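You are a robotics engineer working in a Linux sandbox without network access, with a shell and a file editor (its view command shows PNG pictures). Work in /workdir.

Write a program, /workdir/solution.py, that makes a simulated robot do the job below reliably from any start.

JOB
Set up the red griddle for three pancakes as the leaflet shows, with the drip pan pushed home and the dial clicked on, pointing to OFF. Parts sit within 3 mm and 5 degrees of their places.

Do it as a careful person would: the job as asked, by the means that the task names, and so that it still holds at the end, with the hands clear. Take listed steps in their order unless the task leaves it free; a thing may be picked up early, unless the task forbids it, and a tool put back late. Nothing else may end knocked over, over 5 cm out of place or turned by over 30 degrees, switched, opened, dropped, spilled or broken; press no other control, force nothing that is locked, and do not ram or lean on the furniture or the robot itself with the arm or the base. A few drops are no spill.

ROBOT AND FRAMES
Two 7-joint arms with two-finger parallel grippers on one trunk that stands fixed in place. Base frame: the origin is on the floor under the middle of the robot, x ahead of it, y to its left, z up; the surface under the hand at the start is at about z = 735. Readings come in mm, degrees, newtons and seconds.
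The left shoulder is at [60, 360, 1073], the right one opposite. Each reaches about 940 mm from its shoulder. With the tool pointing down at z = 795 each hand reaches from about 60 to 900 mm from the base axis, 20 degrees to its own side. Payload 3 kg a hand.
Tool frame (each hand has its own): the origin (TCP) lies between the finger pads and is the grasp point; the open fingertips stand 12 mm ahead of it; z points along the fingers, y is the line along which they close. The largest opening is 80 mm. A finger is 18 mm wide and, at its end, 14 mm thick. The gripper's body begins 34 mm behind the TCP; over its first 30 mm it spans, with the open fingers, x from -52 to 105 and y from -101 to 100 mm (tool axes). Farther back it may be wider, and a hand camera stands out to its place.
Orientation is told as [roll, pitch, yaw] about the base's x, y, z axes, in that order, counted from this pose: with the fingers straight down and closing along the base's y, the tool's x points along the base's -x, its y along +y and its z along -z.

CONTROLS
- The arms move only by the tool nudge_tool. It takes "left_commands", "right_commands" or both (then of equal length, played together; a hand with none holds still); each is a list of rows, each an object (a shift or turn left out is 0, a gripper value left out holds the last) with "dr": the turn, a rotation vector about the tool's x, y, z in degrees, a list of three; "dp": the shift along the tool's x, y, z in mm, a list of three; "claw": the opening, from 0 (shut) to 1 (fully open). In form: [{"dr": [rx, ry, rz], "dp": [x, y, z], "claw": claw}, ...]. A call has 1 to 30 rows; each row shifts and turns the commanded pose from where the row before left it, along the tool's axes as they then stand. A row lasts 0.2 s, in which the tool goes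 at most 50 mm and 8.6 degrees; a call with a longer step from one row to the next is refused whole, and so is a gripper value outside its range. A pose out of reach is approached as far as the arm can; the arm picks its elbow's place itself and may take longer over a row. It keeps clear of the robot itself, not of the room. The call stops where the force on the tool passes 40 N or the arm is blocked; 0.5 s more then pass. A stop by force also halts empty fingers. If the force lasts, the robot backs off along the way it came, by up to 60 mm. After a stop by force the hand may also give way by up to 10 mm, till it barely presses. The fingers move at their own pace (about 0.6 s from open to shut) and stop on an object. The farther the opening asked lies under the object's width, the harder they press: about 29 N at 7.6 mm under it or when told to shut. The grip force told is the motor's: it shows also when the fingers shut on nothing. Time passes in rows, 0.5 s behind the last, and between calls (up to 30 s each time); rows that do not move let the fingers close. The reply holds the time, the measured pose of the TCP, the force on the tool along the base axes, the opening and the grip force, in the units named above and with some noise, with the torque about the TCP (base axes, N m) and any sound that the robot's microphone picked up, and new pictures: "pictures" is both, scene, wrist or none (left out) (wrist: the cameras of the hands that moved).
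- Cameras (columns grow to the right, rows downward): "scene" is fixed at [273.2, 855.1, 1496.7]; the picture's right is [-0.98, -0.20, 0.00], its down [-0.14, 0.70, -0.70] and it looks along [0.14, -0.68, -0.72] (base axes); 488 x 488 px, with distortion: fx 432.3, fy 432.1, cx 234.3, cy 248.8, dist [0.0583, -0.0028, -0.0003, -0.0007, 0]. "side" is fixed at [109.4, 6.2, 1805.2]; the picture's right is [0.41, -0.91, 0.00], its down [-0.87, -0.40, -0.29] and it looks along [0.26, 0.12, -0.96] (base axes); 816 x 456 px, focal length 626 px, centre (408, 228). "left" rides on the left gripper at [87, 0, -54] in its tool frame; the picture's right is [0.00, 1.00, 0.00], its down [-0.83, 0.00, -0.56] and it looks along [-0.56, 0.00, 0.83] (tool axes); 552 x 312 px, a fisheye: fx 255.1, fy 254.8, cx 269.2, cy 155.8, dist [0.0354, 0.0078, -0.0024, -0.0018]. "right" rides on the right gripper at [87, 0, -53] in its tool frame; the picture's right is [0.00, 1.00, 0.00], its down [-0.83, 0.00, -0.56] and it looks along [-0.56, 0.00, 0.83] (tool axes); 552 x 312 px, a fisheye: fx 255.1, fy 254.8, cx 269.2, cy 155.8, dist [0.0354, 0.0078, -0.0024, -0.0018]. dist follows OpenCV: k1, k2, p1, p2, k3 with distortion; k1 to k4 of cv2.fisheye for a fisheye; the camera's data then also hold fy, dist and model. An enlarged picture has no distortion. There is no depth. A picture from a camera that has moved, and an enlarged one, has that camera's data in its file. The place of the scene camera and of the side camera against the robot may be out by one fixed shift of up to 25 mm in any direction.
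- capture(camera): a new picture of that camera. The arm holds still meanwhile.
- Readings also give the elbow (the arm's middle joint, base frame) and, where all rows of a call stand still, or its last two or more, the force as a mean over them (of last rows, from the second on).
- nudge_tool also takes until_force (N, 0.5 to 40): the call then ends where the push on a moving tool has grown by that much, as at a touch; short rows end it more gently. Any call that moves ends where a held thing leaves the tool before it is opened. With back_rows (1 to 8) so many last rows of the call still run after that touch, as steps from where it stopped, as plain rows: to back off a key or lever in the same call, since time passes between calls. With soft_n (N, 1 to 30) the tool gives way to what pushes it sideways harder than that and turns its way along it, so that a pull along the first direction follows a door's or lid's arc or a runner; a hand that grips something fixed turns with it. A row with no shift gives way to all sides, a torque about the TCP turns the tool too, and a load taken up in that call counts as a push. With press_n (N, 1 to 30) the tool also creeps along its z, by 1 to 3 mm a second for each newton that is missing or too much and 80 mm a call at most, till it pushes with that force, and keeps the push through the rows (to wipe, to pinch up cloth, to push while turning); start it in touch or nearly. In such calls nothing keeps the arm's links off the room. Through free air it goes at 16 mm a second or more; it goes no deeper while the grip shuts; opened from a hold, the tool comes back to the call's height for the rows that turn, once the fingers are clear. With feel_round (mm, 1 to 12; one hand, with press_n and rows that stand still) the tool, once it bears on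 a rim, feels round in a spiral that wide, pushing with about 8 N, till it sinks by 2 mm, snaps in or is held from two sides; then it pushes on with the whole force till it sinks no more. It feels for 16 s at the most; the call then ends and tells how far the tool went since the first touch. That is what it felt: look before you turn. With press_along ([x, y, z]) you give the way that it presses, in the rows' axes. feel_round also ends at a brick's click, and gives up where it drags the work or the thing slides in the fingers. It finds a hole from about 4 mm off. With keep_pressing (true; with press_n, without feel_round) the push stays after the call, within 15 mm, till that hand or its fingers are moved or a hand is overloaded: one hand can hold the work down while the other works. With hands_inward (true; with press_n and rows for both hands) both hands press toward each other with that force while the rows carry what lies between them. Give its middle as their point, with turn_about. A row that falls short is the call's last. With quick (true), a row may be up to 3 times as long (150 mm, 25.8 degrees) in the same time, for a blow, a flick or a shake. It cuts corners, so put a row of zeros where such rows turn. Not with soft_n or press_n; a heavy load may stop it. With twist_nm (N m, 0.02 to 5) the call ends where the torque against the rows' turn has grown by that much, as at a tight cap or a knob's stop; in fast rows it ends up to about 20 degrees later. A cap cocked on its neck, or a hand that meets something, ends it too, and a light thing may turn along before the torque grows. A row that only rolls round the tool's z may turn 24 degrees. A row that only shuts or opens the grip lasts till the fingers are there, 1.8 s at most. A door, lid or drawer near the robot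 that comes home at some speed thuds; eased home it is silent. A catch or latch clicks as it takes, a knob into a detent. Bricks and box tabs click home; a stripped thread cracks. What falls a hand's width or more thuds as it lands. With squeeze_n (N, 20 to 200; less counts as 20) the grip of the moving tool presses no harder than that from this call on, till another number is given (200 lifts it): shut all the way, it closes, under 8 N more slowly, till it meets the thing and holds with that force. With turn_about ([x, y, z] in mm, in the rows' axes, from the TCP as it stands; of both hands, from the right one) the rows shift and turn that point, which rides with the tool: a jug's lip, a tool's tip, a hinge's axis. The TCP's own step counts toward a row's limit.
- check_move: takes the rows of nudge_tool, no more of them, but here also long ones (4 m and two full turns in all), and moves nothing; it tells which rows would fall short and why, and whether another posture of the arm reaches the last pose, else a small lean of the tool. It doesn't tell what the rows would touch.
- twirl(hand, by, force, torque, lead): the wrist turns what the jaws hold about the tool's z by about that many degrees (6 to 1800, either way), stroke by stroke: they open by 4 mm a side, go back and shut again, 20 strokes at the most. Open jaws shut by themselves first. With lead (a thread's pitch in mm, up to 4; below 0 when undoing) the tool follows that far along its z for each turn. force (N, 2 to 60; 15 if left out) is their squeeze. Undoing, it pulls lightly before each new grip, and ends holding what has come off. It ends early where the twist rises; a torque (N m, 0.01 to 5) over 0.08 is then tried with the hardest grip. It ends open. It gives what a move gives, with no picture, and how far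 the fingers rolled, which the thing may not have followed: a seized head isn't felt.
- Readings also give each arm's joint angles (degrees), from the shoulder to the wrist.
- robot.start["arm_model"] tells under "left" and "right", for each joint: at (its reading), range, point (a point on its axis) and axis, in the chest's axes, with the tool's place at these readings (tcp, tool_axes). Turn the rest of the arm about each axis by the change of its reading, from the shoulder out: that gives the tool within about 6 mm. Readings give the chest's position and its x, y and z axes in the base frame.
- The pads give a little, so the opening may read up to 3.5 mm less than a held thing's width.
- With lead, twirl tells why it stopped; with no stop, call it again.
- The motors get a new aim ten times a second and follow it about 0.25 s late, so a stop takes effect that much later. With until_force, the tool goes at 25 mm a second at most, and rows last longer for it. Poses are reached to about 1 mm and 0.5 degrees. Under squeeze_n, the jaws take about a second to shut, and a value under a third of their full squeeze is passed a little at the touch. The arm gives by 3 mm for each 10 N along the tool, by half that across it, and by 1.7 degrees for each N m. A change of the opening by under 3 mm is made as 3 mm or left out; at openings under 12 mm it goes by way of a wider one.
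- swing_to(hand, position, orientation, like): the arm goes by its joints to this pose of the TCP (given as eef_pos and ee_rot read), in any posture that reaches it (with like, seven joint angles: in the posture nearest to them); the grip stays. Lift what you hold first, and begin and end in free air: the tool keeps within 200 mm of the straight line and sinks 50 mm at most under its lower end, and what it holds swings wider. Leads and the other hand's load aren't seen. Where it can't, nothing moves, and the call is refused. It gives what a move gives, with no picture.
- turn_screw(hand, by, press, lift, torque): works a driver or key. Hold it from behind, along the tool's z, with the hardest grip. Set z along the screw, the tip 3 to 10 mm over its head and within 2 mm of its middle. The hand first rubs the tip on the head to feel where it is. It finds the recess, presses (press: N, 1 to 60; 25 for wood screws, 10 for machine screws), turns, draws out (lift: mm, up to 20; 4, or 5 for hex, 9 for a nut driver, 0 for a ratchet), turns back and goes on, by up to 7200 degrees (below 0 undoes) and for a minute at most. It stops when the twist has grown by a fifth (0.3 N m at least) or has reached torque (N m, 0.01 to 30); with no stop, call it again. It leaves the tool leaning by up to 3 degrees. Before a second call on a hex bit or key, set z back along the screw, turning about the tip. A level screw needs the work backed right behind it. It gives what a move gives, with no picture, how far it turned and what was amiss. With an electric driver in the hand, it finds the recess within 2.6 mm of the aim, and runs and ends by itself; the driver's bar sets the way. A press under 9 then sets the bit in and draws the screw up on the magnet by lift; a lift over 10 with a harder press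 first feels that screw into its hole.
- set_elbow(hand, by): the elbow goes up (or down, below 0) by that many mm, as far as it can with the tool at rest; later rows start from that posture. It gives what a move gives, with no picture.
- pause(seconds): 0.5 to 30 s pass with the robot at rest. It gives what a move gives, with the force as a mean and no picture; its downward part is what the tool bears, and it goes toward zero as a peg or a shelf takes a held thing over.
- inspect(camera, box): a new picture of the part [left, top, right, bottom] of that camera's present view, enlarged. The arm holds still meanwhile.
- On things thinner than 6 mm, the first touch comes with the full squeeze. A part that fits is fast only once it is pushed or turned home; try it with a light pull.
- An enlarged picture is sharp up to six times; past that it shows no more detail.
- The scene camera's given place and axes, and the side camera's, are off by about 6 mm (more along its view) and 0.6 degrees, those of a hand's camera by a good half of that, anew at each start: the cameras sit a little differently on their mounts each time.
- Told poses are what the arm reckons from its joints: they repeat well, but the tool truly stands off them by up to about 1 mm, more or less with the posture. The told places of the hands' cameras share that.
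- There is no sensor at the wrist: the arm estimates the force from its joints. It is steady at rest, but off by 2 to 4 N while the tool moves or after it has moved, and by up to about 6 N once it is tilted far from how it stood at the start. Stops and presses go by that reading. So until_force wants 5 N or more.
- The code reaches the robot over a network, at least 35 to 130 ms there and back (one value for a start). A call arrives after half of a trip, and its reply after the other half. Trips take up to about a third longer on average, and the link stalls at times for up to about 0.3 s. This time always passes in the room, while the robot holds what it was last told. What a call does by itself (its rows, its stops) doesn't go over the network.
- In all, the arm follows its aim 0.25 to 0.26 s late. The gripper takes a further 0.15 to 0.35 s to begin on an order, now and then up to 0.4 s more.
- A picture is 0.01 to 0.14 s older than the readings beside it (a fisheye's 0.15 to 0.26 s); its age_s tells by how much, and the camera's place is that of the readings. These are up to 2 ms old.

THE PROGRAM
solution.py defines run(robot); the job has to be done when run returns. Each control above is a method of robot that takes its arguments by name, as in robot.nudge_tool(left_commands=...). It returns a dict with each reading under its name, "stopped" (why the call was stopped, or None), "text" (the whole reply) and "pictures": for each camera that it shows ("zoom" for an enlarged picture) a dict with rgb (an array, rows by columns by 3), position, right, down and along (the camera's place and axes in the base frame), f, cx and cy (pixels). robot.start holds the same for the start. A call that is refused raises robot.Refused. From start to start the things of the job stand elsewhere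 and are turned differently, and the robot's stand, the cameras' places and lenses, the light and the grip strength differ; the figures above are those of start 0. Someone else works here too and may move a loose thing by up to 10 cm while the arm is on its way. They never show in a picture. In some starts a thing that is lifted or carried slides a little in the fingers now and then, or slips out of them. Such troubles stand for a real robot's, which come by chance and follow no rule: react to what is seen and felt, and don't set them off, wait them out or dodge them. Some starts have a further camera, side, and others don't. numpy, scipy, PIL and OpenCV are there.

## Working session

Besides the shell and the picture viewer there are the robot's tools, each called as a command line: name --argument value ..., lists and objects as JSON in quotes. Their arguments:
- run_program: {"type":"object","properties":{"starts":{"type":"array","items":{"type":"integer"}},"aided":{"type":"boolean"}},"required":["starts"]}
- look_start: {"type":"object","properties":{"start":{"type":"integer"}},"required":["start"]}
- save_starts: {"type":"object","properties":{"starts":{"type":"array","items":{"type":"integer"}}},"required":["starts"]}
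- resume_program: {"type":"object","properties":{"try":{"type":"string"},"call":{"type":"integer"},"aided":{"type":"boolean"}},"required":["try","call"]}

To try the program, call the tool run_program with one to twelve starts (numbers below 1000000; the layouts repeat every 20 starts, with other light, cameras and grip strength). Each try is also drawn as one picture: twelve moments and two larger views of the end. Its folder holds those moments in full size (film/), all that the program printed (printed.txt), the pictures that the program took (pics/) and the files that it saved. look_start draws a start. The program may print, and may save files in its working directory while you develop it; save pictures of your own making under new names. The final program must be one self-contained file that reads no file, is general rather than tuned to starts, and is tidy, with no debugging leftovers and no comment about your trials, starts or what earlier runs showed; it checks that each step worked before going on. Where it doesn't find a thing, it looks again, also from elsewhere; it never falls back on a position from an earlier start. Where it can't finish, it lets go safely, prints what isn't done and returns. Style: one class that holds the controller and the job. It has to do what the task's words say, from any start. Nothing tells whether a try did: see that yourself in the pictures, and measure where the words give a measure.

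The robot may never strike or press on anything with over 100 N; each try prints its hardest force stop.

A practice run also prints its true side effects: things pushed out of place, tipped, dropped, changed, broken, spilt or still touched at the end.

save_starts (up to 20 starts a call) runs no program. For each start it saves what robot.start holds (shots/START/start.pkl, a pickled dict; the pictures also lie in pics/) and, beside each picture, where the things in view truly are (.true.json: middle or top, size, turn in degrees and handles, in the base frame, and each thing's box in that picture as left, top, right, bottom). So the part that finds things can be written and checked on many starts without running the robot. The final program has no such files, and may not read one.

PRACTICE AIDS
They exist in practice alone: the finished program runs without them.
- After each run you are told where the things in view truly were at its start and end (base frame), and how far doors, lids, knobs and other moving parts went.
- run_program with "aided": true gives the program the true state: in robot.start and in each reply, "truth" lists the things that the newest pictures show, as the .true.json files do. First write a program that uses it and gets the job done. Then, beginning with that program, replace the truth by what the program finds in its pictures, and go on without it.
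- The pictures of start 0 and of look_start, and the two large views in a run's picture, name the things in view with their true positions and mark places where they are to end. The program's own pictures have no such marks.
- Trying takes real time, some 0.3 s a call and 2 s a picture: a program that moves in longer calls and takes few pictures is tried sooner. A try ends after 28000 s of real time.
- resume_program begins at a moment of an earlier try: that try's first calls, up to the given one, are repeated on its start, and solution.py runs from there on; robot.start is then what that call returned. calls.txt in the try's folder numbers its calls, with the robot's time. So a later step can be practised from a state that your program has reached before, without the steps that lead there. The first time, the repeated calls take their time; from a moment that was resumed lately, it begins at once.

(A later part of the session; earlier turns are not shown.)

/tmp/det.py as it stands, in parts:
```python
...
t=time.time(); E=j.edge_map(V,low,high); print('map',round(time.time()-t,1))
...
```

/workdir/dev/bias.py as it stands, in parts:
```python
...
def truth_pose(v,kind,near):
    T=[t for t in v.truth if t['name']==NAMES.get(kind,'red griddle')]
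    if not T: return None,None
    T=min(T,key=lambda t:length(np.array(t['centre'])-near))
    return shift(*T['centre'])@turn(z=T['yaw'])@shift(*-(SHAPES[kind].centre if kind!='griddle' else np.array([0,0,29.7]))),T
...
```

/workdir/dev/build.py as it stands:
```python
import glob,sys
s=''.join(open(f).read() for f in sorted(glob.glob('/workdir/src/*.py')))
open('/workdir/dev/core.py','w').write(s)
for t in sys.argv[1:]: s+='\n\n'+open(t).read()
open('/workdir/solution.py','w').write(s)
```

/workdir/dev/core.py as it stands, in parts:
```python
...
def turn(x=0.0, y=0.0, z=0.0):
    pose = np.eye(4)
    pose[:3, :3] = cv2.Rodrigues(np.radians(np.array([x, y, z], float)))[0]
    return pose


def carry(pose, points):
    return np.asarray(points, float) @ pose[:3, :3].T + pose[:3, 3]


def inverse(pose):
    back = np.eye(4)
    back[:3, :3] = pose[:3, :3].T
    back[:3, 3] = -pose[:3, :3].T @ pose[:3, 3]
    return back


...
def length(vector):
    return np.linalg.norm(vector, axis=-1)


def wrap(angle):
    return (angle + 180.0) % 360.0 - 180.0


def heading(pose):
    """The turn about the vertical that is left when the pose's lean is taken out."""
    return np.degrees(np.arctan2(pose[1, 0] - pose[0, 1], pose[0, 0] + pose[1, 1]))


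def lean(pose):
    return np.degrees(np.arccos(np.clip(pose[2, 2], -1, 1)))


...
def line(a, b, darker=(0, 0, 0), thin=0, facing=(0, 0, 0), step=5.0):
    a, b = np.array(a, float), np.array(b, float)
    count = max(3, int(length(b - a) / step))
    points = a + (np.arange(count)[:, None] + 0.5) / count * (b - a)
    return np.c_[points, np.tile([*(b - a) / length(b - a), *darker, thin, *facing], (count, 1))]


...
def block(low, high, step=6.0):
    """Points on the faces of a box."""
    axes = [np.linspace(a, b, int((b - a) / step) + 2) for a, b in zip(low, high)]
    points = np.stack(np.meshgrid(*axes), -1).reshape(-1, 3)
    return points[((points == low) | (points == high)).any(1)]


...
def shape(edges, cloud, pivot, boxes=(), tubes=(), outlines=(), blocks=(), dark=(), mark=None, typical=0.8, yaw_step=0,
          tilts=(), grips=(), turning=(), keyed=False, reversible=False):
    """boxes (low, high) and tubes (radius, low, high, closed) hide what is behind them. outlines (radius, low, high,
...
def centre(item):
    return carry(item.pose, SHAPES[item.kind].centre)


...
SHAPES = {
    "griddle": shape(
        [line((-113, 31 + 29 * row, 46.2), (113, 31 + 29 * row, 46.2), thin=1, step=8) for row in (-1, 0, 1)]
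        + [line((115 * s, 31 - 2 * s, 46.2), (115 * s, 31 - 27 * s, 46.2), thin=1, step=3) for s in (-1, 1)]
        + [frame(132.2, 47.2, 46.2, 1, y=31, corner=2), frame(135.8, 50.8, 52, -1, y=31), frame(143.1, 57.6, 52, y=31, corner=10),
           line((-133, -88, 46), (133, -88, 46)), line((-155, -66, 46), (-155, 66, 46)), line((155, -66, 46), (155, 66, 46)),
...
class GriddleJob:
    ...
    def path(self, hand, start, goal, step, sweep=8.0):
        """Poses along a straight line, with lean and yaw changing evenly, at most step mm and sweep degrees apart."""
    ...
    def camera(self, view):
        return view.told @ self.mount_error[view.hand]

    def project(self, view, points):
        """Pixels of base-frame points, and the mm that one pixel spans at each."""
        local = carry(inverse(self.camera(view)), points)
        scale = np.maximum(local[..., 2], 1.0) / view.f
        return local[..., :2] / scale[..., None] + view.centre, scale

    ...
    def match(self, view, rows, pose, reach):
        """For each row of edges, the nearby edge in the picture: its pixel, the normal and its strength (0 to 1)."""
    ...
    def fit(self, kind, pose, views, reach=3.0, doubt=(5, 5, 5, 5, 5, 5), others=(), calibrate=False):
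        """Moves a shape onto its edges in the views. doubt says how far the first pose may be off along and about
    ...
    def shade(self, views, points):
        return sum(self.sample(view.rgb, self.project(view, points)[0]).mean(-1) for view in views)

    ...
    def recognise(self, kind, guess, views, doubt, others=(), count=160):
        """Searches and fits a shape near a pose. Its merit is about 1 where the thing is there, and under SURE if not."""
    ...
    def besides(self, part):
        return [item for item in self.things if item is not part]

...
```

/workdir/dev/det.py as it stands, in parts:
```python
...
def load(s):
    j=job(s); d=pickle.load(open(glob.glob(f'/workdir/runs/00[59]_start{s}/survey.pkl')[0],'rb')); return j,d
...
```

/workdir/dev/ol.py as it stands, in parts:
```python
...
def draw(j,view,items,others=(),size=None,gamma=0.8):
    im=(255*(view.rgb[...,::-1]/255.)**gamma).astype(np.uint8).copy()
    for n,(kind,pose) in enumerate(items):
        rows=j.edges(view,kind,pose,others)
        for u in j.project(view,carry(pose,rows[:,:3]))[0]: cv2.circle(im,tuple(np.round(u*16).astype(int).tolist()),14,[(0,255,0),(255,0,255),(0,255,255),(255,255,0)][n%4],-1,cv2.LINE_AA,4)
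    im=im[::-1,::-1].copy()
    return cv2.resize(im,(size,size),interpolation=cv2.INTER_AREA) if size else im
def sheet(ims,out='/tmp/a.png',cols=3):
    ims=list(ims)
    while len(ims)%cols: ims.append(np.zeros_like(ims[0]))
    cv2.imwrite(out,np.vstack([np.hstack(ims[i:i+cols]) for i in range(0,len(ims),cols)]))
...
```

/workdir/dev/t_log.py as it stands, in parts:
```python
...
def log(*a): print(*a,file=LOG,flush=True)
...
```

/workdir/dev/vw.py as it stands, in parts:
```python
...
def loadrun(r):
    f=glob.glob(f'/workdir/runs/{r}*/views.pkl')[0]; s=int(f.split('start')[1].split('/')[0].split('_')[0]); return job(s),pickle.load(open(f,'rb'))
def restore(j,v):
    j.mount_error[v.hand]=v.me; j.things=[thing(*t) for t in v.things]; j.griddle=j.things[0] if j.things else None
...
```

```bash
cd /workdir; cat dev/vw.py; cat dev/bias.py; cat dev/ol.py; cat > /tmp/q.py <<'E'
import pickle,sys,numpy as np
from types import SimpleNamespace
for s,ids in ((3,[90,91,92,93]),(5,[95,96,97,98]),(7,[89,90,91,92,101,102,103,104]),(9,[96,97,98,101,102])):
    V=pickle.load(open(f'runs/014_start{s}/views.pkl','rb'))
    for i in ids:
        T=V[i].truth or []
        g=[t for t in T if 'red gr' in t['name']]; p=[t for t in T if 'drip' in t['name']]
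        if g and p:
            a=np.radians(g[0]['yaw']); d=np.array(p[0]['centre'])-g[0]['centre']
            print(s,i,g[0]['centre'],g[0]['yaw'],'pan',np.round([d[0]*np.cos(a)+d[1]*np.sin(a),-d[0]*np.sin(a)+d[1]*np.cos(a)],1),p[0]['centre'][2],p[0]['yaw'],p[0]['tilt'])
        else: print(s,i,[t['name'] for t in T])
    del V
E
python3 /tmp/q.py
```

```text
import sys; sys.path.insert(0,'/workdir/dev')
from ol import *
def loadrun(r):
    f=glob.glob(f'/workdir/runs/{r}*/views.pkl')[0]; s=int(f.split('start')[1].split('/')[0].split('_')[0]); return job(s),pickle.load(open(f,'rb'))
def restore(j,v):
    j.mount_error[v.hand]=v.me; j.things=[thing(*t) for t in v.things]; j.griddle=j.things[0] if j.things else None
def overlay(j,v,size=None,kinds=None):
    restore(j,v); im=(255*(v.rgb[...,::-1]/255.)**0.7).astype(np.uint8).copy()
    for n,t in enumerate(j.things):
        if kinds and t.kind not in kinds: continue
        rows=j.edges(v,t.kind,t.pose,j.besides(t))
        if len(rows):
            for u in j.project(v,carry(t.pose,rows[:,:3]))[0]: cv2.circle(im,tuple(np.round(u*16).astype(int).tolist()),14,{'griddle':(255,255,0),'plate':(0,255,0),'ring':(255,0,255),'collar':(0,255,255)}.get(t.kind,(0,0,255)),-1,cv2.LINE_AA,4)
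    im=im[::-1,::-1].copy()
    return cv2.resize(im,(size,size),interpolation=cv2.INTER_AREA) if size else im
if __name__=='__main__':
    j,V=loadrun(sys.argv[1]); I=list(map(int,sys.argv[2:])); n=len(I)
    sheet([overlay(j,V[i],None if n<=4 else 400) for i in I],cols=min(n,2) if n<=4 else 3)
import sys; sys.path.insert(0,'/workdir/dev')
from vw import *
from det import NAMES
import re
def cases(kinds,runs):
    for r in runs:
        j,V=loadrun(r); L=open(glob.glob(f'/workdir/runs/{r}*/log.txt')[0]).read().splitlines(); kind=None
        for l in L:
            if l.startswith('== '): kind=l.split()[1]
            m=re.match(r'   (confirm|held|base) v(\d+) True',l)
            if m and kind in kinds: yield r,j,V,kind,m[1],int(m[2])
def truth_pose(v,kind,near):
    T=[t for t in v.truth if t['name']==NAMES.get(kind,'red griddle')]
    if not T: return None,None
    T=min(T,key=lambda t:length(np.array(t['centre'])-near))
    return shift(*T['centre'])@turn(z=T['yaw'])@shift(*-(SHAPES[kind].centre if kind!='griddle' else np.array([0,0,29.7]))),T
if __name__=='__main__':
    runs=sys.argv[2].split(',') if len(sys.argv)>2 else ['011_start0','011_start1']+[f'012_start{s}' for s in range(2,10)]
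    kinds=sys.argv[1].split(','); R={}
    for r,j,V,kind,what,i in cases(kinds,runs):
        v=V[i]; restore(j,v); k='griddle' if what=='base' else kind
        part=min((t for t in j.things if t.kind==k),key=lambda t:length(centre(t)[:2]-v.tool[:2,3]))
        P,T=truth_pose(v,k,centre(part))
        if P is None or T['tilt']>2 or length((P-part.pose)[:3,3])>8: continue
        if k=='griddle': p,m=j.recognise(k,P,[v],(2,2,.8,.1,.1,.5),j.besides(part))
        else: p,m=j.recognise(k,P,[v],(1.5,1.5,1.5,2,2,2),j.besides(part))
        at=carry(inverse(P),v.tool[:3,3]) if k=='griddle' else SHAPES[k].centre
        e=(carry(p,at)-carry(P,at)); ax=turn(z=heading(v.tool@DOWN))[:3,:3]
        key=what if what!='confirm' else ('far' if v.tool[2,3]-centre(part)[2]>100 else 'near')
        if len(sys.argv)>3 and key in sys.argv[3]: print(r,i,key,e@ax,rotvec(p@inverse(P))@ax,round(m,2),T['tilt'],T['size'])
        R.setdefault((kind,key),[]).append([*(e@ax),*(rotvec(p@inverse(P))@ax),m])
    for k,a in sorted(R.items()):
        a=np.array(a); print(k,len(a),'mean',np.median(a,0),'sd',a.std(0))
import os; os.environ['OMP_NUM_THREADS']='1'; os.environ['OPENBLAS_NUM_THREADS']='1'
import sys,pickle,glob,time; sys.path.insert(0,'/workdir/dev')
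import importlib,core
from core import *
np.set_printoptions(precision=2,suppress=True,linewidth=200)
def job(s=0):
    return GriddleJob(SimpleNamespace(start=pickle.load(open(f'/workdir/shots/{s%20}/start.pkl','rb'))))
def desc(p): return f"({p[0,3]:.1f},{p[1,3]:.1f},{p[2,3]:.1f}) yaw {heading(p):.1f} lean {lean(p):.1f}"
def draw(j,view,items,others=(),size=None,gamma=0.8):
    im=(255*(view.rgb[...,::-1]/255.)**gamma).astype(np.uint8).copy()
    for n,(kind,pose) in enumerate(items):
        rows=j.edges(view,kind,pose,others)
        for u in j.project(view,carry(pose,rows[:,:3]))[0]: cv2.circle(im,tuple(np.round(u*16).astype(int).tolist()),14,[(0,255,0),(255,0,255),(0,255,255),(255,255,0)][n%4],-1,cv2.LINE_AA,4)
    im=im[::-1,::-1].copy()
    return cv2.resize(im,(size,size),interpolation=cv2.INTER_AREA) if size else im
def sheet(ims,out='/tmp/a.png',cols=3):
    ims=list(ims)
    while len(ims)%cols: ims.append(np.zeros_like(ims[0]))
    cv2.imwrite(out,np.vstack([np.hstack(ims[i:i+cols]) for i in range(0,len(ims),cols)]))
def calib(j,d,verbose=True):
    g=j.spot_griddle(d['first'])
    if verbose: print('spot',desc(g))
    for h in HANDS:
        p=j.solve_mount(h,d['cal_'+h],g); q=j.fit('griddle',p,d['cal_'+h],1,LEVEL)[1]; g=p
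        if verbose: print(h,desc(p),round(q,2),j.mount_error[h][:3,3],rotvec(j.mount_error[h]))
    return p
def oldview(name):
    p=pickle.load(open(f'/workdir/runs/003_start0/{name}.pkl','rb')); t=shift(*p['tool'][0]); t[:3,:3]=p['tool'][1]
    return SimpleNamespace(hand=p['hand'],tool=t,width=80.,told=GriddleJob.told_camera(p),f=p['f'],centre=np.array([p['cx'],p['cy']]),rgb=p['rgb'],cache={})
def parfit(j,build,par,fixed,groups,reaches=(2,1.4,1,0.7,0.5),doubt=(5,5,5,5,5,5),cam=0.3,pw=2.0):
    """groups: list of (pose, views[, others]). Fits shape parameters, poses and small per-view camera shifts."""
    keys=[k for k in par if k not in fixed]; views=[(g,v) for g,G in enumerate(groups) for v in G[1]]
    x=np.r_[[par[k] for k in keys],np.zeros(6*len(groups)+3*len(views))]; x0=x.copy(); nk=len(keys)
    def state(x):
        core.SHAPES['tmp']=build(SimpleNamespace(**dict(par,**dict(zip(keys,x)))))
        P=[displaced(G[0],x[nk+6*g:][:6],G[0][:3,3]) for g,G in enumerate(groups)]
        return [shift(*x[nk+6*len(groups)+3*i:][:3])@P[g] for i,(g,v) in enumerate(views)],P
    def allrows(v,p):
        m=core.SHAPES['tmp']; eye=carry(inverse(p),j.camera(v)[:3,3]); rows=[m.edges]
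        for radius,low,high,darker in m.outlines:
            for s in(-1,1):
                a=np.arctan2(eye[1],eye[0])+s*np.arccos(min(1,radius/length(eye[:2]))); o=np.array([np.cos(a),np.sin(a),0])
                r=line(radius*o+low*UP,radius*o+high*UP,darker*o,step=(high-low)/9.5)
                if length(eye[:2])<1.3*radius: r[:,10:]=-eye
                rows.append(r)
        return np.vstack(rows),eye
    for reach in reaches:
        M=[]
        for (g,v),p in zip(views,state(x)[0]):
            rows,eye=allrows(v,p); ok=(((eye-rows[:,:3])*rows[:,10:]).sum(1)>=0)&j.in_sight(v,carry(p,rows[:,:3]),[('tmp',p),*(groups[g][2] if len(groups[g])>2 else ())])
            M.append((ok,*j.match(v,rows[ok],p,reach)))
        def res(x):
            o=[]
            for (g,v),p,(ok,goal,n,st) in zip(views,state(x)[0],M):
                u,sc=j.project(v,carry(p,allrows(v,p)[0][ok,:3])); o.append(((u-goal)*n).sum(1)*sc*np.sqrt(st)/max(0.15,0.3*reach))
            e=x[nk:]
            return np.concatenate(o+[(x-x0)[:nk]/pw,(e[:6*len(groups)].reshape(-1,6)/doubt).ravel()*2,e[6*len(groups):]/cam*2])
        x=least_squares(res,x,loss='cauchy',max_nfev=8).x
    PV,P=state(x)
    print({k:round(float(v),2) for k,v in zip(keys,x)},[desc(p) for p in P])
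    return [draw(j,v,[('tmp',p)],gamma=0.7) for (g,v),p in zip(views,PV)],PV
3 90 [518.0, 165.0, 765.0] -95.0 pan [ -69.5 -111.5] 827.0 -95.0 1
3 91 [518.0, 165.0, 765.0] -95.0 pan [ -70.1 -128.6] 756.0 -95.0 0
3 92 [518.0, 165.0, 765.0] -95.0 pan [-70.1 -70.4] 755.0 -95.0 1
3 93 [518.0, 165.0, 765.0] -95.0 pan [-69.3 -68.3] 756.0 -95.0 2
5 95 [556.0, 232.0, 765.0] -91.0 pan [ -69.1 -112.2] 827.0 -92.0 0
5 96 [556.0, 232.0, 765.0] -91.0 pan [-71.9 -66.3] 756.0 -92.0 1
5 97 [556.0, 232.0, 765.0] -91.0 pan [-71.9 -65.3] 756.0 -91.0 1
5 98 [567.0, 230.0, 765.0] -93.0 pan [-71.7 -65.8] 756.0 -93.0 1
7 89 [504.0, 282.0, 765.0] -95.0 pan [ -70.5 -112.6] 825.0 -96.0 0
7 90 [504.0, 282.0, 765.0] -95.0 pan [-70.5 -66.4] 756.0 -96.0 1
7 91 [505.0, 282.0, 765.0] -95.0 pan [-70.5 -66.4] 756.0 -95.0 1
7 92 [505.0, 281.0, 765.0] -95.0 pan [-70.9 -73.5] 755.0 -95.0 1
7 101 [505.0, 281.0, 765.0] -95.0 pan [ -69.5 -112.5] 825.0 -95.0 2
7 102 [510.0, 280.0, 765.0] -94.0 pan [-70.1 -72.1] 755.0 -96.0 1
7 103 [511.0, 281.0, 765.0] -95.0 pan [-70.4 -67.4] 755.0 -95.0 1
7 104 [511.0, 281.0, 765.0] -95.0 pan [ -68.6 -122.4] 827.0 -95.0 4
9 96 [529.0, 163.0, 765.0] -90.0 pan [ -70. -112.] 826.0 -90.0 0
9 97 [529.0, 163.0, 765.0] -90.0 pan [-70. -67.] 755.0 -90.0 0
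9 98 [530.0, 163.0, 765.0] -90.0 pan [-70. -67.] 755.0 -90.0 2
9 101 [530.0, 163.0, 765.0] -90.0 pan [-70. -66.] 756.0 -90.0 1
9 102 [530.0, 163.0, 765.0] -90.0 pan [-70. -66.] 756.0 -90.0 1
```

```bash
cd /workdir; awk '/== dial/{f=1} f' runs/014_start7/log.txt | head -60 | cut -c1-220; for s in 5 9; do grep -c "== dial" runs/014_start$s/log.txt; done; grep -h -A14 "== dial" runs/012_start*/log.txt | cut -c1-200 | head -70
```

```text
== dial 100 call 323 t594.6
  plan call 323 1s right cost 5.1 at (142.4,-179.6,1.1) y164.4 t[0. 0.] grip 17 yaw 145 lean 18 spot False
   confirm v118 True [1.40 1.37 1.36] d (0.8,-0.4,-1.6) y-0.1 t[-0.8  0.1] z-0.1 lean 0.8 
   confirm v119 True [1.25 1.28 1.27] d (-0.0,-0.4,0.5) y-0.3 t[ 0.8 -0.1] z0.3 lean 0.0 
  seize -> True w28.4 F[-1.2  3.1  0.8] J[-4, 72, 61, 115, -67, 44, -51]
   held v120 True [0.88] d (-0.0,-0.7,1.8) y-3.4 t[ 2.2 -0.4]
   base v121 True [0.94] d (-0.1,-1.0,-0.1) y-0.2 t[0. 0.] z0.3
   held v122 True [1.08] d (-0.1,-0.8,-0.0) y11.9 t[ 1.1 -0.1]
   ! call 339 t625.0 nudge_tool TOUCH ['heard: snap']
  push -> True off [0.8 0.8 0.4] w28.4 F[ 0.   2.6 -0.5] J[27, 50, 35, 96, -55, 53, 118] yaw -27 strain 0.06
   confirm v123 True [1.30 1.33 1.29] d (-0.0,0.4,-0.5) y-8.1 t[-0.   0.2] z49.2 lean 0.0 
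  check -> False off [0.4 0.4 7.7]
  plan call 342 2s right cost 3.7 at (99.6,-58.4,48.9) y-7.7 t[0. 0.] grip 22 yaw 3 lean 10 spot False
   confirm v124 True [1.31 1.31 1.32] d (0.3,1.0,-0.0) y0.0 t[-0. -0.] z49.2 lean 0.0 
   confirm v125 True [1.33 1.33 1.33] d (0.3,-0.6,0.3) y-0.2 t[ 0. -0.] z49.5 lean 0.0 
  seize -> True w27.2 F[-1.1  3.8  0.3] J[20, 50, 40, 100, -57, 45, 88]
   ! call 350 t639.8 nudge_tool TOUCH 
   held v126 True [1.19] d (-0.1,-0.3,-0.3) y-7.5 t[1.1 0.4]
  push -> True off [1.2 1.3 8.7] w27.2 F[-1.7 -0.3  0.2] J[19, 50, 41, 101, -58, 44, 82] yaw 9 strain 0.00
   confirm v127 True [1.25 1.28 1.28] d (-0.3,0.4,-0.4) y1.0 t[-1.  -0.7] z49.7 lean 0.0 
  check -> False off [0.6 0.9 7.6]
  plan call 354 2s right cost 3.5 at (100.1,-58.4,49.4) y-7.6 t[-0. -0.] grip 22 yaw 3 lean 10 spot False
   confirm v128 True [1.33 1.33 1.32] d (-0.3,1.7,-2.0) y0.0 t[0. 0.] z47.7 lean 0.0 
   confirm v129 True [1.26 1.29 1.28] d (0.1,-0.9,1.2) y-0.1 t[0. 0.] z48.8 lean 0.0 
  seize -> True w27.6 F[-1.   3.8 -1.1] J[21, 50, 39, 100, -56, 45, 88]
   held v130 True [1.24] d (0.8,-0.5,-0.1) y-8.0 t[1.3 0.1]
  push -> True off [1.  1.  8.8] w27.6 F[-2.8  2.9  2.5] J[20, 50, 40, 101, -57, 43, 81] yaw 10 strain 0.00
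   confirm v131 True [1.31 1.30 1.31] d (-0.5,0.2,-0.1) y1.0 t[-1.  -0.1] z49.7 lean 0.4 
  check -> False off [0.5 0.9 7.7]
  plan call 366 1s right cost 3.5 at (100.1,-58.3,49.4) y-7.7 t[0.3 0.3] grip 22 yaw 3 lean 10 spot False
   confirm v132 True [1.30 1.30 1.29] d (-0.3,1.2,-1.9) y0.2 t[-0.3 -0.3] z47.8 lean 0.0 
   confirm v133 True [1.32 1.31 1.31] d (0.1,-0.5,0.6) y0.1 t[-0.3 -0.1] z48.4 lean 0.4 
  seize -> True w27.6 F[-1.3  2.1 -0.8] J[21, 50, 39, 100, -56, 44, 87]
   held v134 True [1.20] d (0.7,-0.3,0.4) y-7.9 t[1.4 0.5]
  push -> True off [0.9 1.1 8.7] w27.6 F[-3.1  1.6  1.7] J[19, 50, 41, 101, -58, 44, 82] yaw 10 strain 0.00
   confirm v135 True [1.29 1.29 1.29] d (-0.1,0.3,-0.0) y0.7 t[-0.7 -0.4] z49.9 lean 0.5 
  check -> False off [0.7 1.1 7.8]
  plan call 378 2s right cost 3.4 at (100.3,-58.3,49.6) y-7.8 t[0.5 0.1] grip 22 yaw 3 lean 10 spot False
   confirm v136 True [1.32 1.31 1.30] d (-0.5,1.1,-2.1) y0.4 t[-1.3 -0.6] z47.8 lean 1.0 
   confirm v137 True [1.29 1.30 1.31] d (0.3,-0.0,0.8) y0.0 t[0.8 0.5] z48.6 lean 0.0 
  seize -> True w27.4 F[-1.1  4.1 -0.4] J[21, 50, 39, 100, -56, 44, 88]
   ! call 386 t684.1 nudge_tool TOUCH 
   held v138 True [1.19] d (0.6,-0.4,0.5) y-6.7 t[1.3 0.6]
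  push -> True off [1.  1.1 9. ] w27.2 F[-1.6  1.8 -0.3] J[20, 50, 40, 101, -57, 44, 83] yaw 8 strain 0.00
   confirm v139 True [1.31 1.31 1.31] d (-0.2,0.0,-0.1) y1.0 t[-0.8 -0.5] z49.8 lean 0.5 
  check -> False off [0.8 1.  7.9]
  plan call 390 2s right cost 3.5 at (100.4,-58.3,49.5) y-7.8 t[0.5 0.1] grip 22 yaw 3 lean 11 spot False
   confirm v140 True [1.32 1.30 1.31] d (-0.4,0.8,-1.9) y0.4 t[-1.2 -0.6] z47.9 lean 0.9 
   confirm v141 True [1.30 1.30 1.31] d (-0.1,0.1,0.6) y-0.1 t[0.8 0.4] z48.5 lean 0.0 
  seize -> True w27.6 F[0.  3.3 0.9] J[22, 50, 38, 100, -56, 44, 88]
   ! call 398 t699.0 nudge_tool TOUCH 
   held v142 True [1.18] d (0.3,-0.6,0.6) y-7.4 t[1.4 0.3]
  push -> True off [1.1 1.  8.5] w27.6 F[-2.2  1.1 -0.6] J[20, 50, 39, 101, -56, 43, 81] yaw 10 strain 0.00
   confirm v143 True [1.31 1.31 1.31] d (-0.1,0.3,0.1) y0.6 t[-0.8 -0.3] z49.8 lean 0.6 
  check -> False off [1.  1.  7.8]
  plan call 402 2s right cost 3.5 at (100.7,-58.1,49.5) y-7.8 t[0.5 0.3] grip 22 yaw 3 lean 11 spot False
   confirm v144 True [1.30 1.30 1.29] d (-0.7,1.2,-2.1) y0.2 t[-0.5 -0.3] z47.7 lean 0.0 
   confirm v145 True [1.31 1.31 1.30] d (0.4,-0.4,0.9) y0.0 t[-0.1 -0.3] z48.6 lean 0.3 
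  seize -> True w27.6 F[-1.3  4.  -0.9] J[22, 49, 38, 100, -55, 44, 87]
   ! call 410 t713.2 nudge_tool TOUCH 
0
0
== dial 100 call 248 t445.6
  plan call 248 right cost 7.8 at (194.4,19.3,9.3) y-154.2 t[ 0.9 -2.6] grip 63 yaw 70 spot (110.0,-165.0,0.0) y-70.0 t[0. 0.]
   confirm v95 True [1.30 1.32] d (0.3,0.9,1.4) y-6.0 t[-0.3 -2.7] z10.5 lean 0.0
   confirm v96 True [1.30 1.30] d (-0.6,0.4,-0.1) y-0.7 t[-0. -0.] z10.4 lean 0.0
  take -> True w26.5 F[-0.1  1.5 -0.1] J[75, 63, -48, 92, 56, 52, -57]
  >> put_aside call 255
   SLIP dial part at (194.9,17.9,98.9) y-160.9 t[-0.  -0.1]
   ! call 256 t466.2 nudge_tool stopped=stopped in row 6 (right hand): the held thing left the tool; the commanded pose is now the measured one []
   ! travel right miss [215.   90.9] w0.0 F[-0.6  0.9 -0.8] J[79, 54, -54, 94, 51, 58, -55] strain 0.00
  >> look_for call 258
  detect: [('dial', '(193.5,18.7,8.4) y-154.7 t[ 1.4 -0.9]')] missing {}
  plan call 264 right cost 7.6 at (193.5,18.7,8.4) y-154.7 t[ 1.4 -0.9] grip 63 yaw 70 spot (110.0,-165.0,0.0) y-70.0 t[0. 0.]
   confirm v100 True [1.31 1.30] d (-0.3,1.4,2.1) y-6.2 t[ 0.9 -1.3] z10.2 lean 0.1
   confirm v101 True [1.28 1.28] d (-0.4,0.4,-0.0) y-0.5 t[-0. -0.] z10.2 lean 0.0
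  take -> True w26.9 F[-0.1  1.5  1.8] J[73, 61, -44, 92, 52, 50, -55]
--
== dial 100 call 217 t374.6
  plan call 217 left cost 6.7 at (233.3,-63.6,6.4) y-91.5 t[ 1.5 -3.1] grip 24 yaw -62 spot (110.0,-165.0,0.0) y0.0 t[0. 0.]
   confirm v87 True [1.37 1.37] d (0.4,-1.5,3.1) y-3.2 t[-3.  -1.6] z9.6 lean 0.0
   confirm v88 True [1.36 1.36] d (0.3,-0.6,0.1) y-0.2 t[0. 0.] z9.7 lean 0.0
  take -> True w27.4 F[ 0.5 -1.8 -0.5] J[160, -61, -119, 123, -77, 52, 25]
  >> put_aside call 224
   held v89 True [1.32] d (0.4,-0.1,-0.3) y-0.3 t[0.  0.3]
  plan call 229 right cost 2.4 at (109.1,-164.6,12.6) y-0.4 t[-0.4  0.2] grip 19 yaw -1 spot False
   confirm v90 True [1.25 1.32] d (-2.0,-6.7,-4.8) y-1.1 t[ 0.4 -0.2] z8.1 lean 0.0
   confirm v91 True [1.41 1.41] d (0.1,0.4,-5.6) y0.2 t[-0.  0.] z2.5 lean 0.0
  take -> True w27.1 F[ 0.5 -1.   1. ] J[53, 34, 6, 125, -37, 20, 94]
   held v92 True [1.07] d (0.2,-0.3,-0.6) y0.3 t[0.4 0.1]
   base v93 True [0.96] d (-0.3,0.5,0.4) y-0.1 t[0. 0.] z0.6
   ! call 241 t429.3 nudge_tool stopped=stopped in row 13 (right hand): TOUCH's line, as far along as  []
   held v94 False [-0.01 -0.00 0.48] d (0.0,0.0,0.0) y0.0 t[0. 0.]
--
== dial 100 call 238 t422.4
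  plan call 238 left cost 2.3 at (210.7,-124.9,8.8) y-12.3 t[-0.4 -2.7] grip 19 yaw -12 spot False
   confirm v92 True [1.35 1.35] d (0.0,0.5,1.3) y-0.3 t[-0.3  2.8] z10.0 lean 0.0
   confirm v93 True [1.31 1.31] d (0.1,-0.4,-0.7) y0.1 t[ 0. -0.] z9.3 lean 0.0
  take -> True w28.0 F[-1.3  0.8 -0.2] J[15, 37, 30, 127, -66, 25, 88]
   held v94 True [1.08] d (-0.4,-0.9,-0.2) y-0.2 t[-0.4 -0.3]
   base v95 True [0.98] d (-0.6,0.8,0.1) y-0.1 t[0. 0.] z-0.0
   ! call 249 t440.2 nudge_tool stopped=stopped in row 12 (left hand): TOUCH's line, as far along as t []
   held v96 True [0.35 1.01] d (0.7,0.4,2.1) y5.7 t[-21.4  -4.4]
  push -> False off [ 1.2  1.6 10.7] 22.7 w27.8 F[-1.  -0.4  1.5] J[0, 26, 32, 135, -55, 23, 80] yaw 1 strain 0.00
   held v97 True [0.91] d (-0.9,-0.3,-2.4) y-0.3 t[-0.4  3.4]
   base v98 True [0.88] d (-0.3,-0.1,0.4) y-0.2 t[0. 0.] z0.3
   ! call 256 t448.3 nudge_tool stopped=stopped in row 12 (left hand): TOUCH's line, as far along as t []
   held v99 False [0.49 0.53 0.62] d (0.0,0.0,0.0) y0.0 t[0. 0.]
  push -> False off [0.2 1.1 7.8] 0.3 w28.0 F[-2.3  0.2 -0.3] J[-26, 40, 60, 139, -113, 46, 118] yaw -4 strain 0.00
```

```bash
cd /workdir; python3 dev/build.py dev/t_log.py; python3 dev/vw.py 014_start3 95 96 98 99
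```

```text
(no output)
```

View /tmp/a.png

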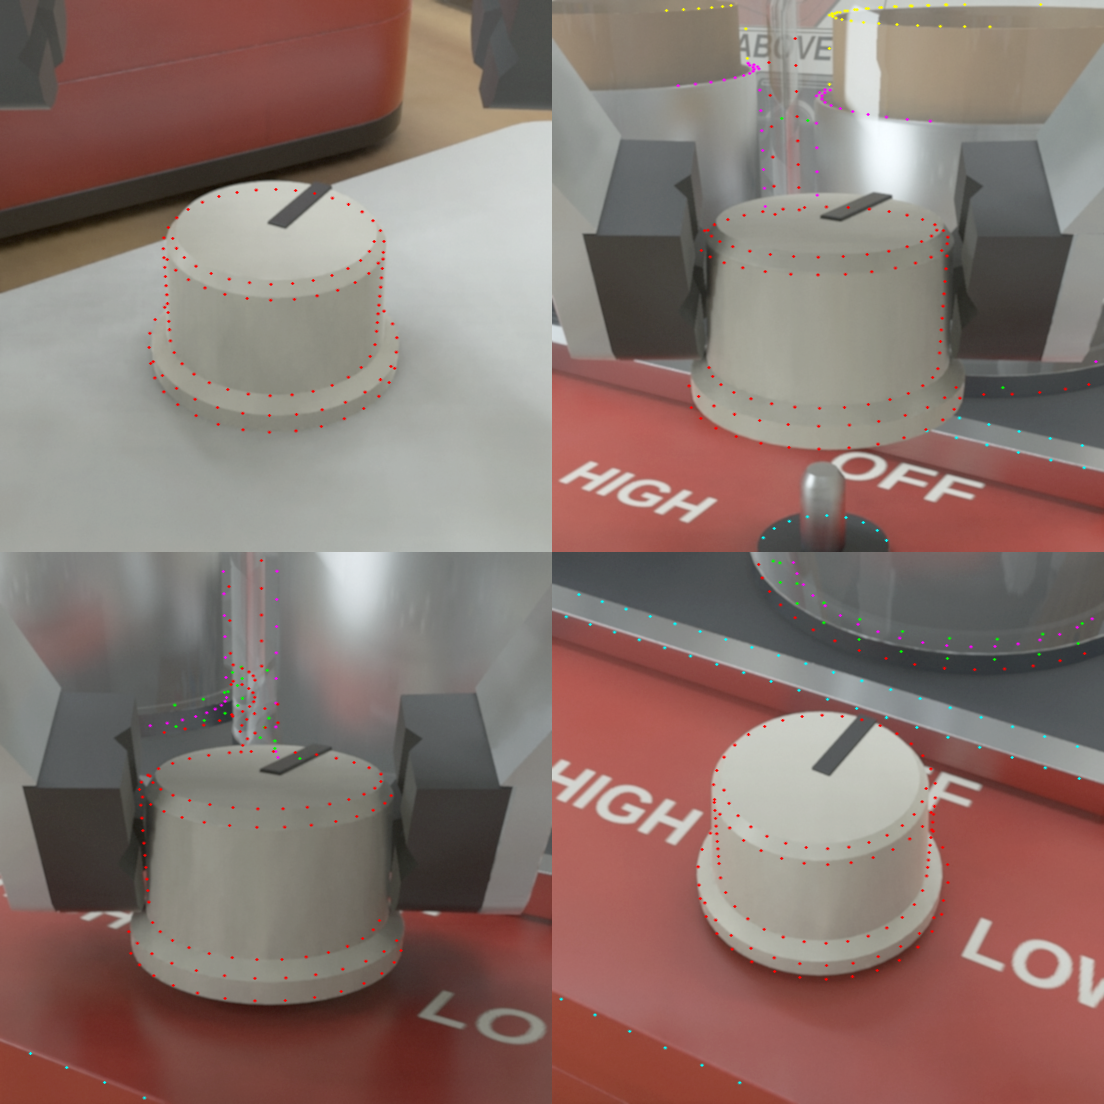

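```bash
cd /workdir; cat > /tmp/ex.py <<'E'
import sys; sys.path.insert(0,'/workdir/dev')
from vw import *
import os,re
out={'dial':[],'pan':[]}
for d in sorted(glob.glob('runs/01[1-5]_start*')):
    if not os.path.exists(d+'/views.pkl'): continue
    r=d[5:]; j,V=loadrun(r); L=open(d+'/log.txt').read().splitlines(); kind='dial' if r.startswith('013') else 'pan' if r.startswith('015') else None; n={'dial':0,'pan':0}
    for l in L:
        if l.startswith('== '): kind=l.split()[1]
        m=re.match(r'   (confirm|held|base) v(\d+)',l)
        if m and kind in out and n[kind]<22:
            i=int(m[2]); n[kind]+=1; out[kind].append((r,i,m[1],V[i]))
    if r.startswith('015'): out['pan']+=[(r,i,'confirm',V[i]) for i in range(len(V)-2,len(V))]
    print(r,len(V),n)
for k in out: pickle.dump(out[k],open(f'/tmp/{k}_views.pkl','wb'))
E
python3 /tmp/ex.py
```

```text
011_start0 106 {'dial': 6, 'pan': 6}
011_start1 104 {'dial': 0, 'pan': 0}
012_start2 125 {'dial': 22, 'pan': 6}
012_start3 140 {'dial': 0, 'pan': 22}
012_start4 122 {'dial': 0, 'pan': 11}
012_start5 134 {'dial': 0, 'pan': 0}
012_start6 57 {'dial': 0, 'pan': 0}
012_start7 120 {'dial': 0, 'pan': 22}
012_start8 104 {'dial': 17, 'pan': 6}
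012_start9 120 {'dial': 13, 'pan': 6}
013_start8 20 {'dial': 20, 'pan': 0}
014_start3 103 {'dial': 12, 'pan': 7}
014_start5 419 {'dial': 0, 'pan': 13}
014_start7 192 {'dial': 22, 'pan': 22}
014_start9 133 {'dial': 0, 'pan': 17}
015_start3 16 {'dial': 0, 'pan': 13}
```

```bash
cd /workdir; cat > /tmp/dy.py <<'E'
import sys; sys.path.insert(0,'/workdir/dev')
from bias import *
D=pickle.load(open('/tmp/dial_views.pkl','rb')); J={}
W=float(sys.argv[1]) if len(sys.argv)>1 else 1.1
SHAPES['pointer']=shape([line((W*s,2,18.7),(W*s,10.5,18.7),(-s,0,0),step=0.5) for s in(-1,1)],[block((-1,0,18),(1,12,19))],18.7)
def newp(j,pose,views):
    radii=np.arange(4,9.1,0.5); strip=np.c_[0*radii,radii,0*radii+18.7]
    turns=[pose@turn(z=a) for a in range(0,360,3)]
    pose=turns[j.shade(views,np.array([carry(t,strip) for t in turns])).mean(1).argmin()]
    p,share=j.fit('pointer',pose,views,1.5,(2,2,0.01,0.01,0.01,20))
    return pose@turn(z=heading(inverse(pose)@p)),share,p
ims=[];E=[]
for r,i,what,v in D:
    s=int(r.split('start')[1]); j=J.setdefault(s,job(s)); restore(j,v); v.cache={}
    parts=[t for t in j.things if t.kind=='dial']
    if what=='base' or not parts or not v.truth: continue
    part=parts[0]; P,T=truth_pose(v,'dial',centre(part))
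    if P is None or length((P-part.pose)[:3,3])>10 or T['tilt']>6: continue
    p,m=j.recognise('dial',part.pose,[v],(1.2,1.2,1.2,2,2,2),j.besides(part))
    q,sh,pp=newp(j,p,[v])
    eye=carry(inverse(p),j.camera(v)[:3,3])-(0,0,18); el=np.degrees(np.arctan2(eye[2],length(eye[:2]))); az=np.degrees(np.arctan2(eye[0],-eye[1]))
    e=[wrap(heading(x)-T['yaw']) for x in (part.pose,p,q)]
    E.append([what=='held',*e])
    if what=='held' or max(abs(e[1]),abs(e[2]))>1.5: print(r,i,what,f'el {el:.0f} az {az:.0f} prior {e[0]:.1f} old {e[1]:.1f} new {e[2]:.1f} share {sh:.2f} m {m:.2f} tilt {T["tilt"]} prior {lean(part.pose):.1f} fit {lean(p):.1f}')
    if what=='held':
        im=draw(j,v,[('pointer',pp)])[::-1,::-1]; u=j.project(v,carry(p,(0,0,18.6)))[0].astype(int); im=np.pad(im,((150,150),(150,150),(0,0)))
        ims.append(im[u[1]+150-70:u[1]+150+70,u[0]+10:u[0]+290][::-1,::-1])
    v.cache={}
E=np.array(E)
for k in (0,1): print(k,np.sqrt((E[E[:,0]==k,1:]**2).mean(0)))
sheet(ims,cols=4)
E
python3 /tmp/dy.py
```

```text
011_start0 101 confirm el 36 az -0 prior -0.8 old -0.3 new -3.4 share 1.00 m 1.18 tilt 0 prior 0.0 fit 0.4
011_start0 102 held el 24 az -1 prior 0.1 old 0.1 new 2.5 share 0.97 m 0.90 tilt 0 prior 0.4 fit 0.9
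011_start0 104 held el 24 az -1 prior -0.4 old 0.3 new -0.9 share 0.84 m 1.18 tilt 0 prior 0.2 fit 1.2
012_start2 102 held el 34 az -133 prior -0.6 old -2.2 new -1.6 share 1.00 m 1.23 tilt 0 prior 0.1 fit 1.4
012_start2 103 confirm el 57 az 32 prior 0.1 old 0.5 new -3.5 share 1.00 m 1.33 tilt 0 prior 0.2 fit 0.3
012_start2 104 confirm el 29 az 34 prior 0.4 old -0.6 new -5.8 share 1.00 m 1.31 tilt 0 prior 0.0 fit 1.1
012_start2 105 held el 15 az 34 prior -0.1 old -1.8 new -19.4 share 0.81 m 0.86 tilt 0 prior 0.3 fit 1.6
012_start2 111 confirm el 59 az 4 prior 0.4 old 0.9 new 3.9 share 1.00 m 1.24 tilt 0 prior 0.1 fit 0.9
012_start2 113 held el 24 az 2 prior 0.6 old 0.2 new 2.1 share 0.79 m 0.79 tilt 4 prior 0.1 fit 0.6
012_start2 119 confirm el 62 az -19 prior -10.9 old 7.9 new 1.5 share 0.71 m 0.54 tilt 0 prior 0.1 fit 2.0
012_start2 120 confirm el 36 az -6 prior -7.6 old 0.9 new -1.9 share 1.00 m 1.32 tilt 0 prior 0.0 fit 0.7
012_start2 121 held el 22 az -5 prior -6.9 old 0.3 new 3.3 share 0.96 m 1.01 tilt 0 prior 0.4 fit 0.9
012_start8 89 held el 31 az 32 prior 0.6 old -0.0 new -5.1 share 0.97 m 1.28 tilt 0 prior 0.2 fit 0.6
012_start8 92 held el 25 az -2 prior -0.7 old -0.5 new 0.7 share 0.97 m 0.96 tilt 0 prior 0.4 fit 0.6
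012_start8 99 confirm el 38 az 3 prior 4.9 old -0.3 new -2.0 share 1.00 m 1.40 tilt 0 prior 0.0 fit 0.3
012_start8 100 held el 25 az -1 prior 0.5 old -0.3 new 1.2 share 0.98 m 1.01 tilt 0 prior 0.1 fit 0.8
012_start8 102 held el 25 az -1 prior 0.7 old 0.0 new 0.1 share 0.83 m 1.21 tilt 0 prior 0.2 fit 0.9
012_start9 93 confirm el 36 az -1 prior -0.4 old -0.4 new -2.4 share 1.00 m 1.22 tilt 0 prior 0.0 fit 0.3
012_start9 94 held el 23 az 0 prior 0.1 old 0.1 new -2.8 share 0.96 m 0.99 tilt 1 prior 0.1 fit 0.9
012_start9 97 held el -1 az -177 prior 5.2 old 177.7 new -154.7 share 0.54 m 1.04 tilt 6 prior 0.1 fit 3.8
013_start8 0 confirm el 63 az 8 prior 9.3 old -0.4 new -1.8 share 1.00 m 1.18 tilt 0 prior 0.2 fit 0.4
013_start8 2 held el 25 az 3 prior 4.4 old -0.5 new 0.2 share 0.99 m 0.96 tilt 0 prior 0.3 fit 1.0
013_start8 4 held el 26 az 3 prior 0.7 old -0.3 new -0.5 share 0.99 m 1.22 tilt 1 prior 0.4 fit 1.6
013_start8 5 held el 35 az 113 prior -0.1 old -109.3 new -97.3 share 0.00 m 0.01 tilt 2 prior 0.7 fit 3.5
013_start8 6 held el 25 az 3 prior -0.6 old -0.4 new -0.1 share 0.83 m 1.21 tilt 1 prior 0.3 fit 0.5
013_start8 8 held el 27 az 3 prior -0.6 old -0.5 new -0.0 share 0.91 m 1.26 tilt 2 prior 0.1 fit 2.1
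013_start8 12 held el 29 az 3 prior -0.4 old -0.0 new 0.4 share 0.90 m 1.20 tilt 1 prior 0.2 fit 0.6
013_start8 16 held el 18 az 14 prior -29.5 old -9.9 new -1.2 share 0.87 m 1.12 tilt 0 prior 0.1 fit 1.4
013_start8 19 held el 20 az 7 prior -27.5 old -0.8 new -1.7 share 0.90 m 0.94 tilt 3 prior 0.4 fit 3.5
014_start3 94 confirm el 47 az 29 prior -0.1 old 0.6 new -2.2 share 1.00 m 1.36 tilt 0 prior 0.0 fit 1.4
014_start3 95 confirm el 29 az 29 prior 0.1 old 0.1 new -4.1 share 1.00 m 1.24 tilt 0 prior 0.0 fit 0.6
014_start3 96 held el 15 az 31 prior -0.2 old -2.1 new -12.8 share 0.88 m 0.94 tilt 1 prior 0.1 fit 2.1
014_start3 98 held el 17 az 26 prior -1.7 old 3.6 new -13.1 share 0.88 m 1.11 tilt 1 prior 0.4 fit 2.4
014_start3 99 confirm el 41 az 29 prior 3.1 old 0.3 new -3.2 share 1.00 m 1.41 tilt 0 prior 0.3 fit 0.7
014_start3 100 confirm el 67 az -38 prior 2.9 old -0.0 new -2.2 share 1.00 m 1.27 tilt 0 prior 0.0 fit 1.5
014_start3 100 confirm el 67 az -37 prior 2.9 old -0.1 new -2.3 share 1.00 m 1.28 tilt 0 prior 0.0 fit 1.7
014_start3 100 confirm el 67 az -38 prior 2.9 old -0.1 new -2.3 share 1.00 m 1.27 tilt 0 prior 0.0 fit 1.7
014_start3 100 confirm el 67 az -38 prior 2.9 old -0.1 new -2.2 share 1.00 m 1.27 tilt 0 prior 0.0 fit 1.5
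014_start3 100 confirm el 67 az -38 prior 2.9 old -0.1 new -2.2 share 1.00 m 1.26 tilt 0 prior 0.0 fit 1.5
014_start7 119 confirm el 28 az -15 prior 0.3 old -0.0 new 4.7 share 0.99 m 1.25 tilt 0 prior 0.8 fit 0.7
014_start7 120 held el 15 az -11 prior 0.3 old -3.1 new 14.6 share 0.73 m 0.87 tilt 0 prior 0.1 fit 2.2
014_start7 122 held el 16 az -23 prior -3.2 old 8.7 new 12.5 share 0.63 m 1.07 tilt 1 prior 0.2 fit 1.2
014_start7 126 held el 23 az 23 prior 6.7 old -0.9 new -5.6 share 0.87 m 1.19 tilt 0 prior 0.2 fit 1.2
014_start7 127 confirm el 44 az 22 prior -0.8 old 0.1 new -3.9 share 1.00 m 1.29 tilt 0 prior 1.2 fit 0.2
014_start7 128 confirm el 55 az 15 prior 0.2 old 0.2 new -3.7 share 1.00 m 1.32 tilt 0 prior 0.0 fit 0.6
014_start7 130 held el 23 az 24 prior 7.1 old -0.9 new -5.7 share 0.91 m 1.23 tilt 0 prior 0.2 fit 1.3
014_start7 131 confirm el 44 az 23 prior -0.9 old 0.2 new -4.0 share 1.00 m 1.33 tilt 0 prior 1.3 fit 0.3
014_start7 134 held el 22 az 23 prior 7.2 old -0.7 new -5.7 share 0.91 m 1.20 tilt 0 prior 0.2 fit 1.3
014_start7 138 held el 23 az 22 prior 5.6 old -1.1 new -3.3 share 0.92 m 1.20 tilt 0 prior 0.0 fit 1.4
014_start7 139 confirm el 44 az 21 prior -1.1 old 0.2 new -3.9 share 1.00 m 1.32 tilt 0 prior 1.4 fit 0.1
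0 [3.84 1.25 2.27]
1 [ 8.26 39.52 35.18]
```

View /tmp/a.png

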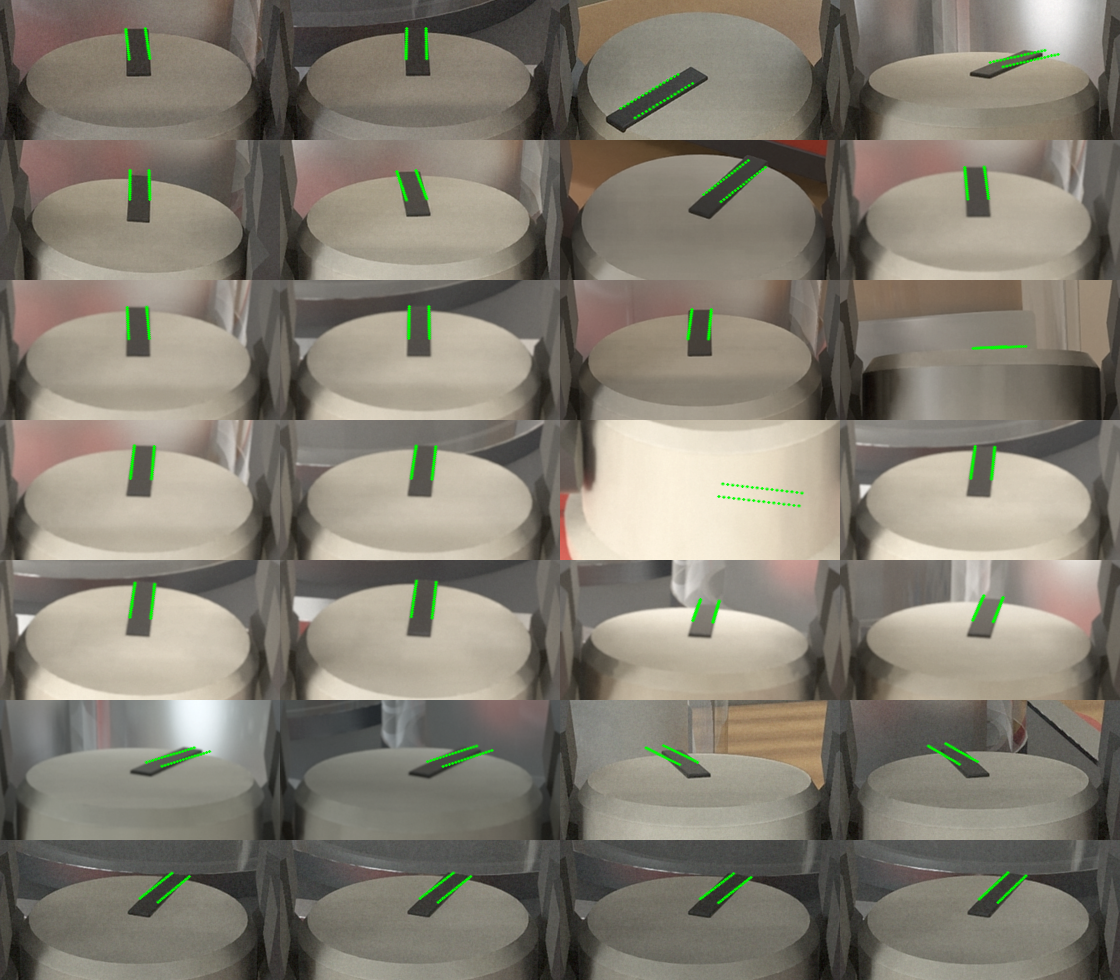

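```bash
cd /workdir; cat > /tmp/dy.py <<'E'
import sys; sys.path.insert(0,'/workdir/dev')
from bias import *
D=pickle.load(open('/tmp/dial_views.pkl','rb')); J={}
def newp(self,pose,views,lo,hi,z,w=3):
        radii, across = np.arange(lo, hi+.1, 0.5), np.linspace(-w, w, 41)
        strip = np.stack(np.meshgrid(across, radii, [z]), -1)[:, :, 0]
        turns = [pose @ turn(z=angle) for angle in range(0, 360, 3)]
        pose = turns[self.shade(views, np.array([carry(turned, strip[6:, 20]) for turned in turns])).mean(1).argmin()]
        for _ in range(2):
            shade = self.shade(views, carry(pose, strip))
            dark = np.maximum((shade.min(1) + np.percentile(shade, 75))[:, None] / 2 - shade, 1e-3)
            pose = pose @ turn(z=-np.degrees(np.arctan(theilslopes(dark @ across / dark.sum(1), radii)[0])))
        return pose
O=[(2,10,18.6),(1,9,18.6),(0,8,18.6),(0.5,7.5,18.6),(1,9,18.2),(2,10,18.2),(1,8,18.3),(1,8,18.3,3.5)]
E=[]
for r,i,what,v in D:
    s=int(r.split('start')[1]); j=J.setdefault(s,job(s)); restore(j,v); v.cache={}
    parts=[t for t in j.things if t.kind=='dial']
    if what=='base' or not parts or not v.truth: continue
    part=parts[0]; P,T=truth_pose(v,'dial',centre(part))
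    if P is None or length((P-part.pose)[:3,3])>10 or T['tilt']>5: continue
    p,m=j.recognise('dial',part.pose,[v],(1.2,1.2,1.2,2,2,2),j.besides(part))
    if m<0.7: continue
    eye=carry(inverse(p),j.camera(v)[:3,3])-(0,0,18); el=np.degrees(np.arctan2(eye[2],length(eye[:2]))); az=np.degrees(np.arctan2(eye[0],-eye[1]))
    e=[wrap(heading(newp(j,p,[v],*o))-T['yaw']) for o in O]
    E.append([el,*e])
    if el<21: print(r,i,round(el),round(az),np.array(e))
    v.cache={}
E=np.array(E)
for lo,hi in ((21,28),(28,45),(45,90)):
    a=E[(E[:,0]>=lo)&(E[:,0]<hi),1:]; print(lo,len(a),'rms',np.sqrt((a**2).mean(0)),'max',abs(a).max(0))
E
python3 /tmp/dy.py
```

```text
012_start2 105 15 34 [-1.94 -2.24 -2.18 -2.12 -1.9  -2.08 -1.97 -2.03]
013_start8 16 18 14 [-10.91  -0.27  -0.    -0.13  -0.19  -0.35  -0.25  -0.14]
013_start8 19 20 7 [-0.8  -0.55 -0.34 -0.35 -0.29 -0.41 -0.35 -0.28]
014_start3 96 15 31 [-2.19 -2.29 -2.19 -2.13 -1.95 -2.07 -2.08 -2.18]
014_start3 98 17 26 [ 3.53 -2.34 -2.62 -2.82 -2.82 -2.65 -3.   -3.02]
014_start7 120 15 -11 [-3.25  1.82  2.9   2.93  3.09  2.52  3.25  3.22]
014_start7 122 16 -23 [ 8.54 -2.88  2.13  2.3   2.96  1.93  3.37  3.15]
21 16 rms [0.52 0.5  0.54 0.54 0.51 0.47 0.54 0.51] max [1.02 0.98 0.91 0.94 0.83 0.91 0.89 0.85]
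28 25 rms [0.61 0.62 0.57 0.57 0.63 0.61 0.61 0.68] max [2.24 2.19 1.88 1.89 2.29 2.26 2.21 2.62]
45 23 rms [0.45 0.42 0.41 0.43 0.45 0.47 0.45 0.46] max [0.99 0.94 0.85 0.9  0.94 1.17 1.05 1.05]
```

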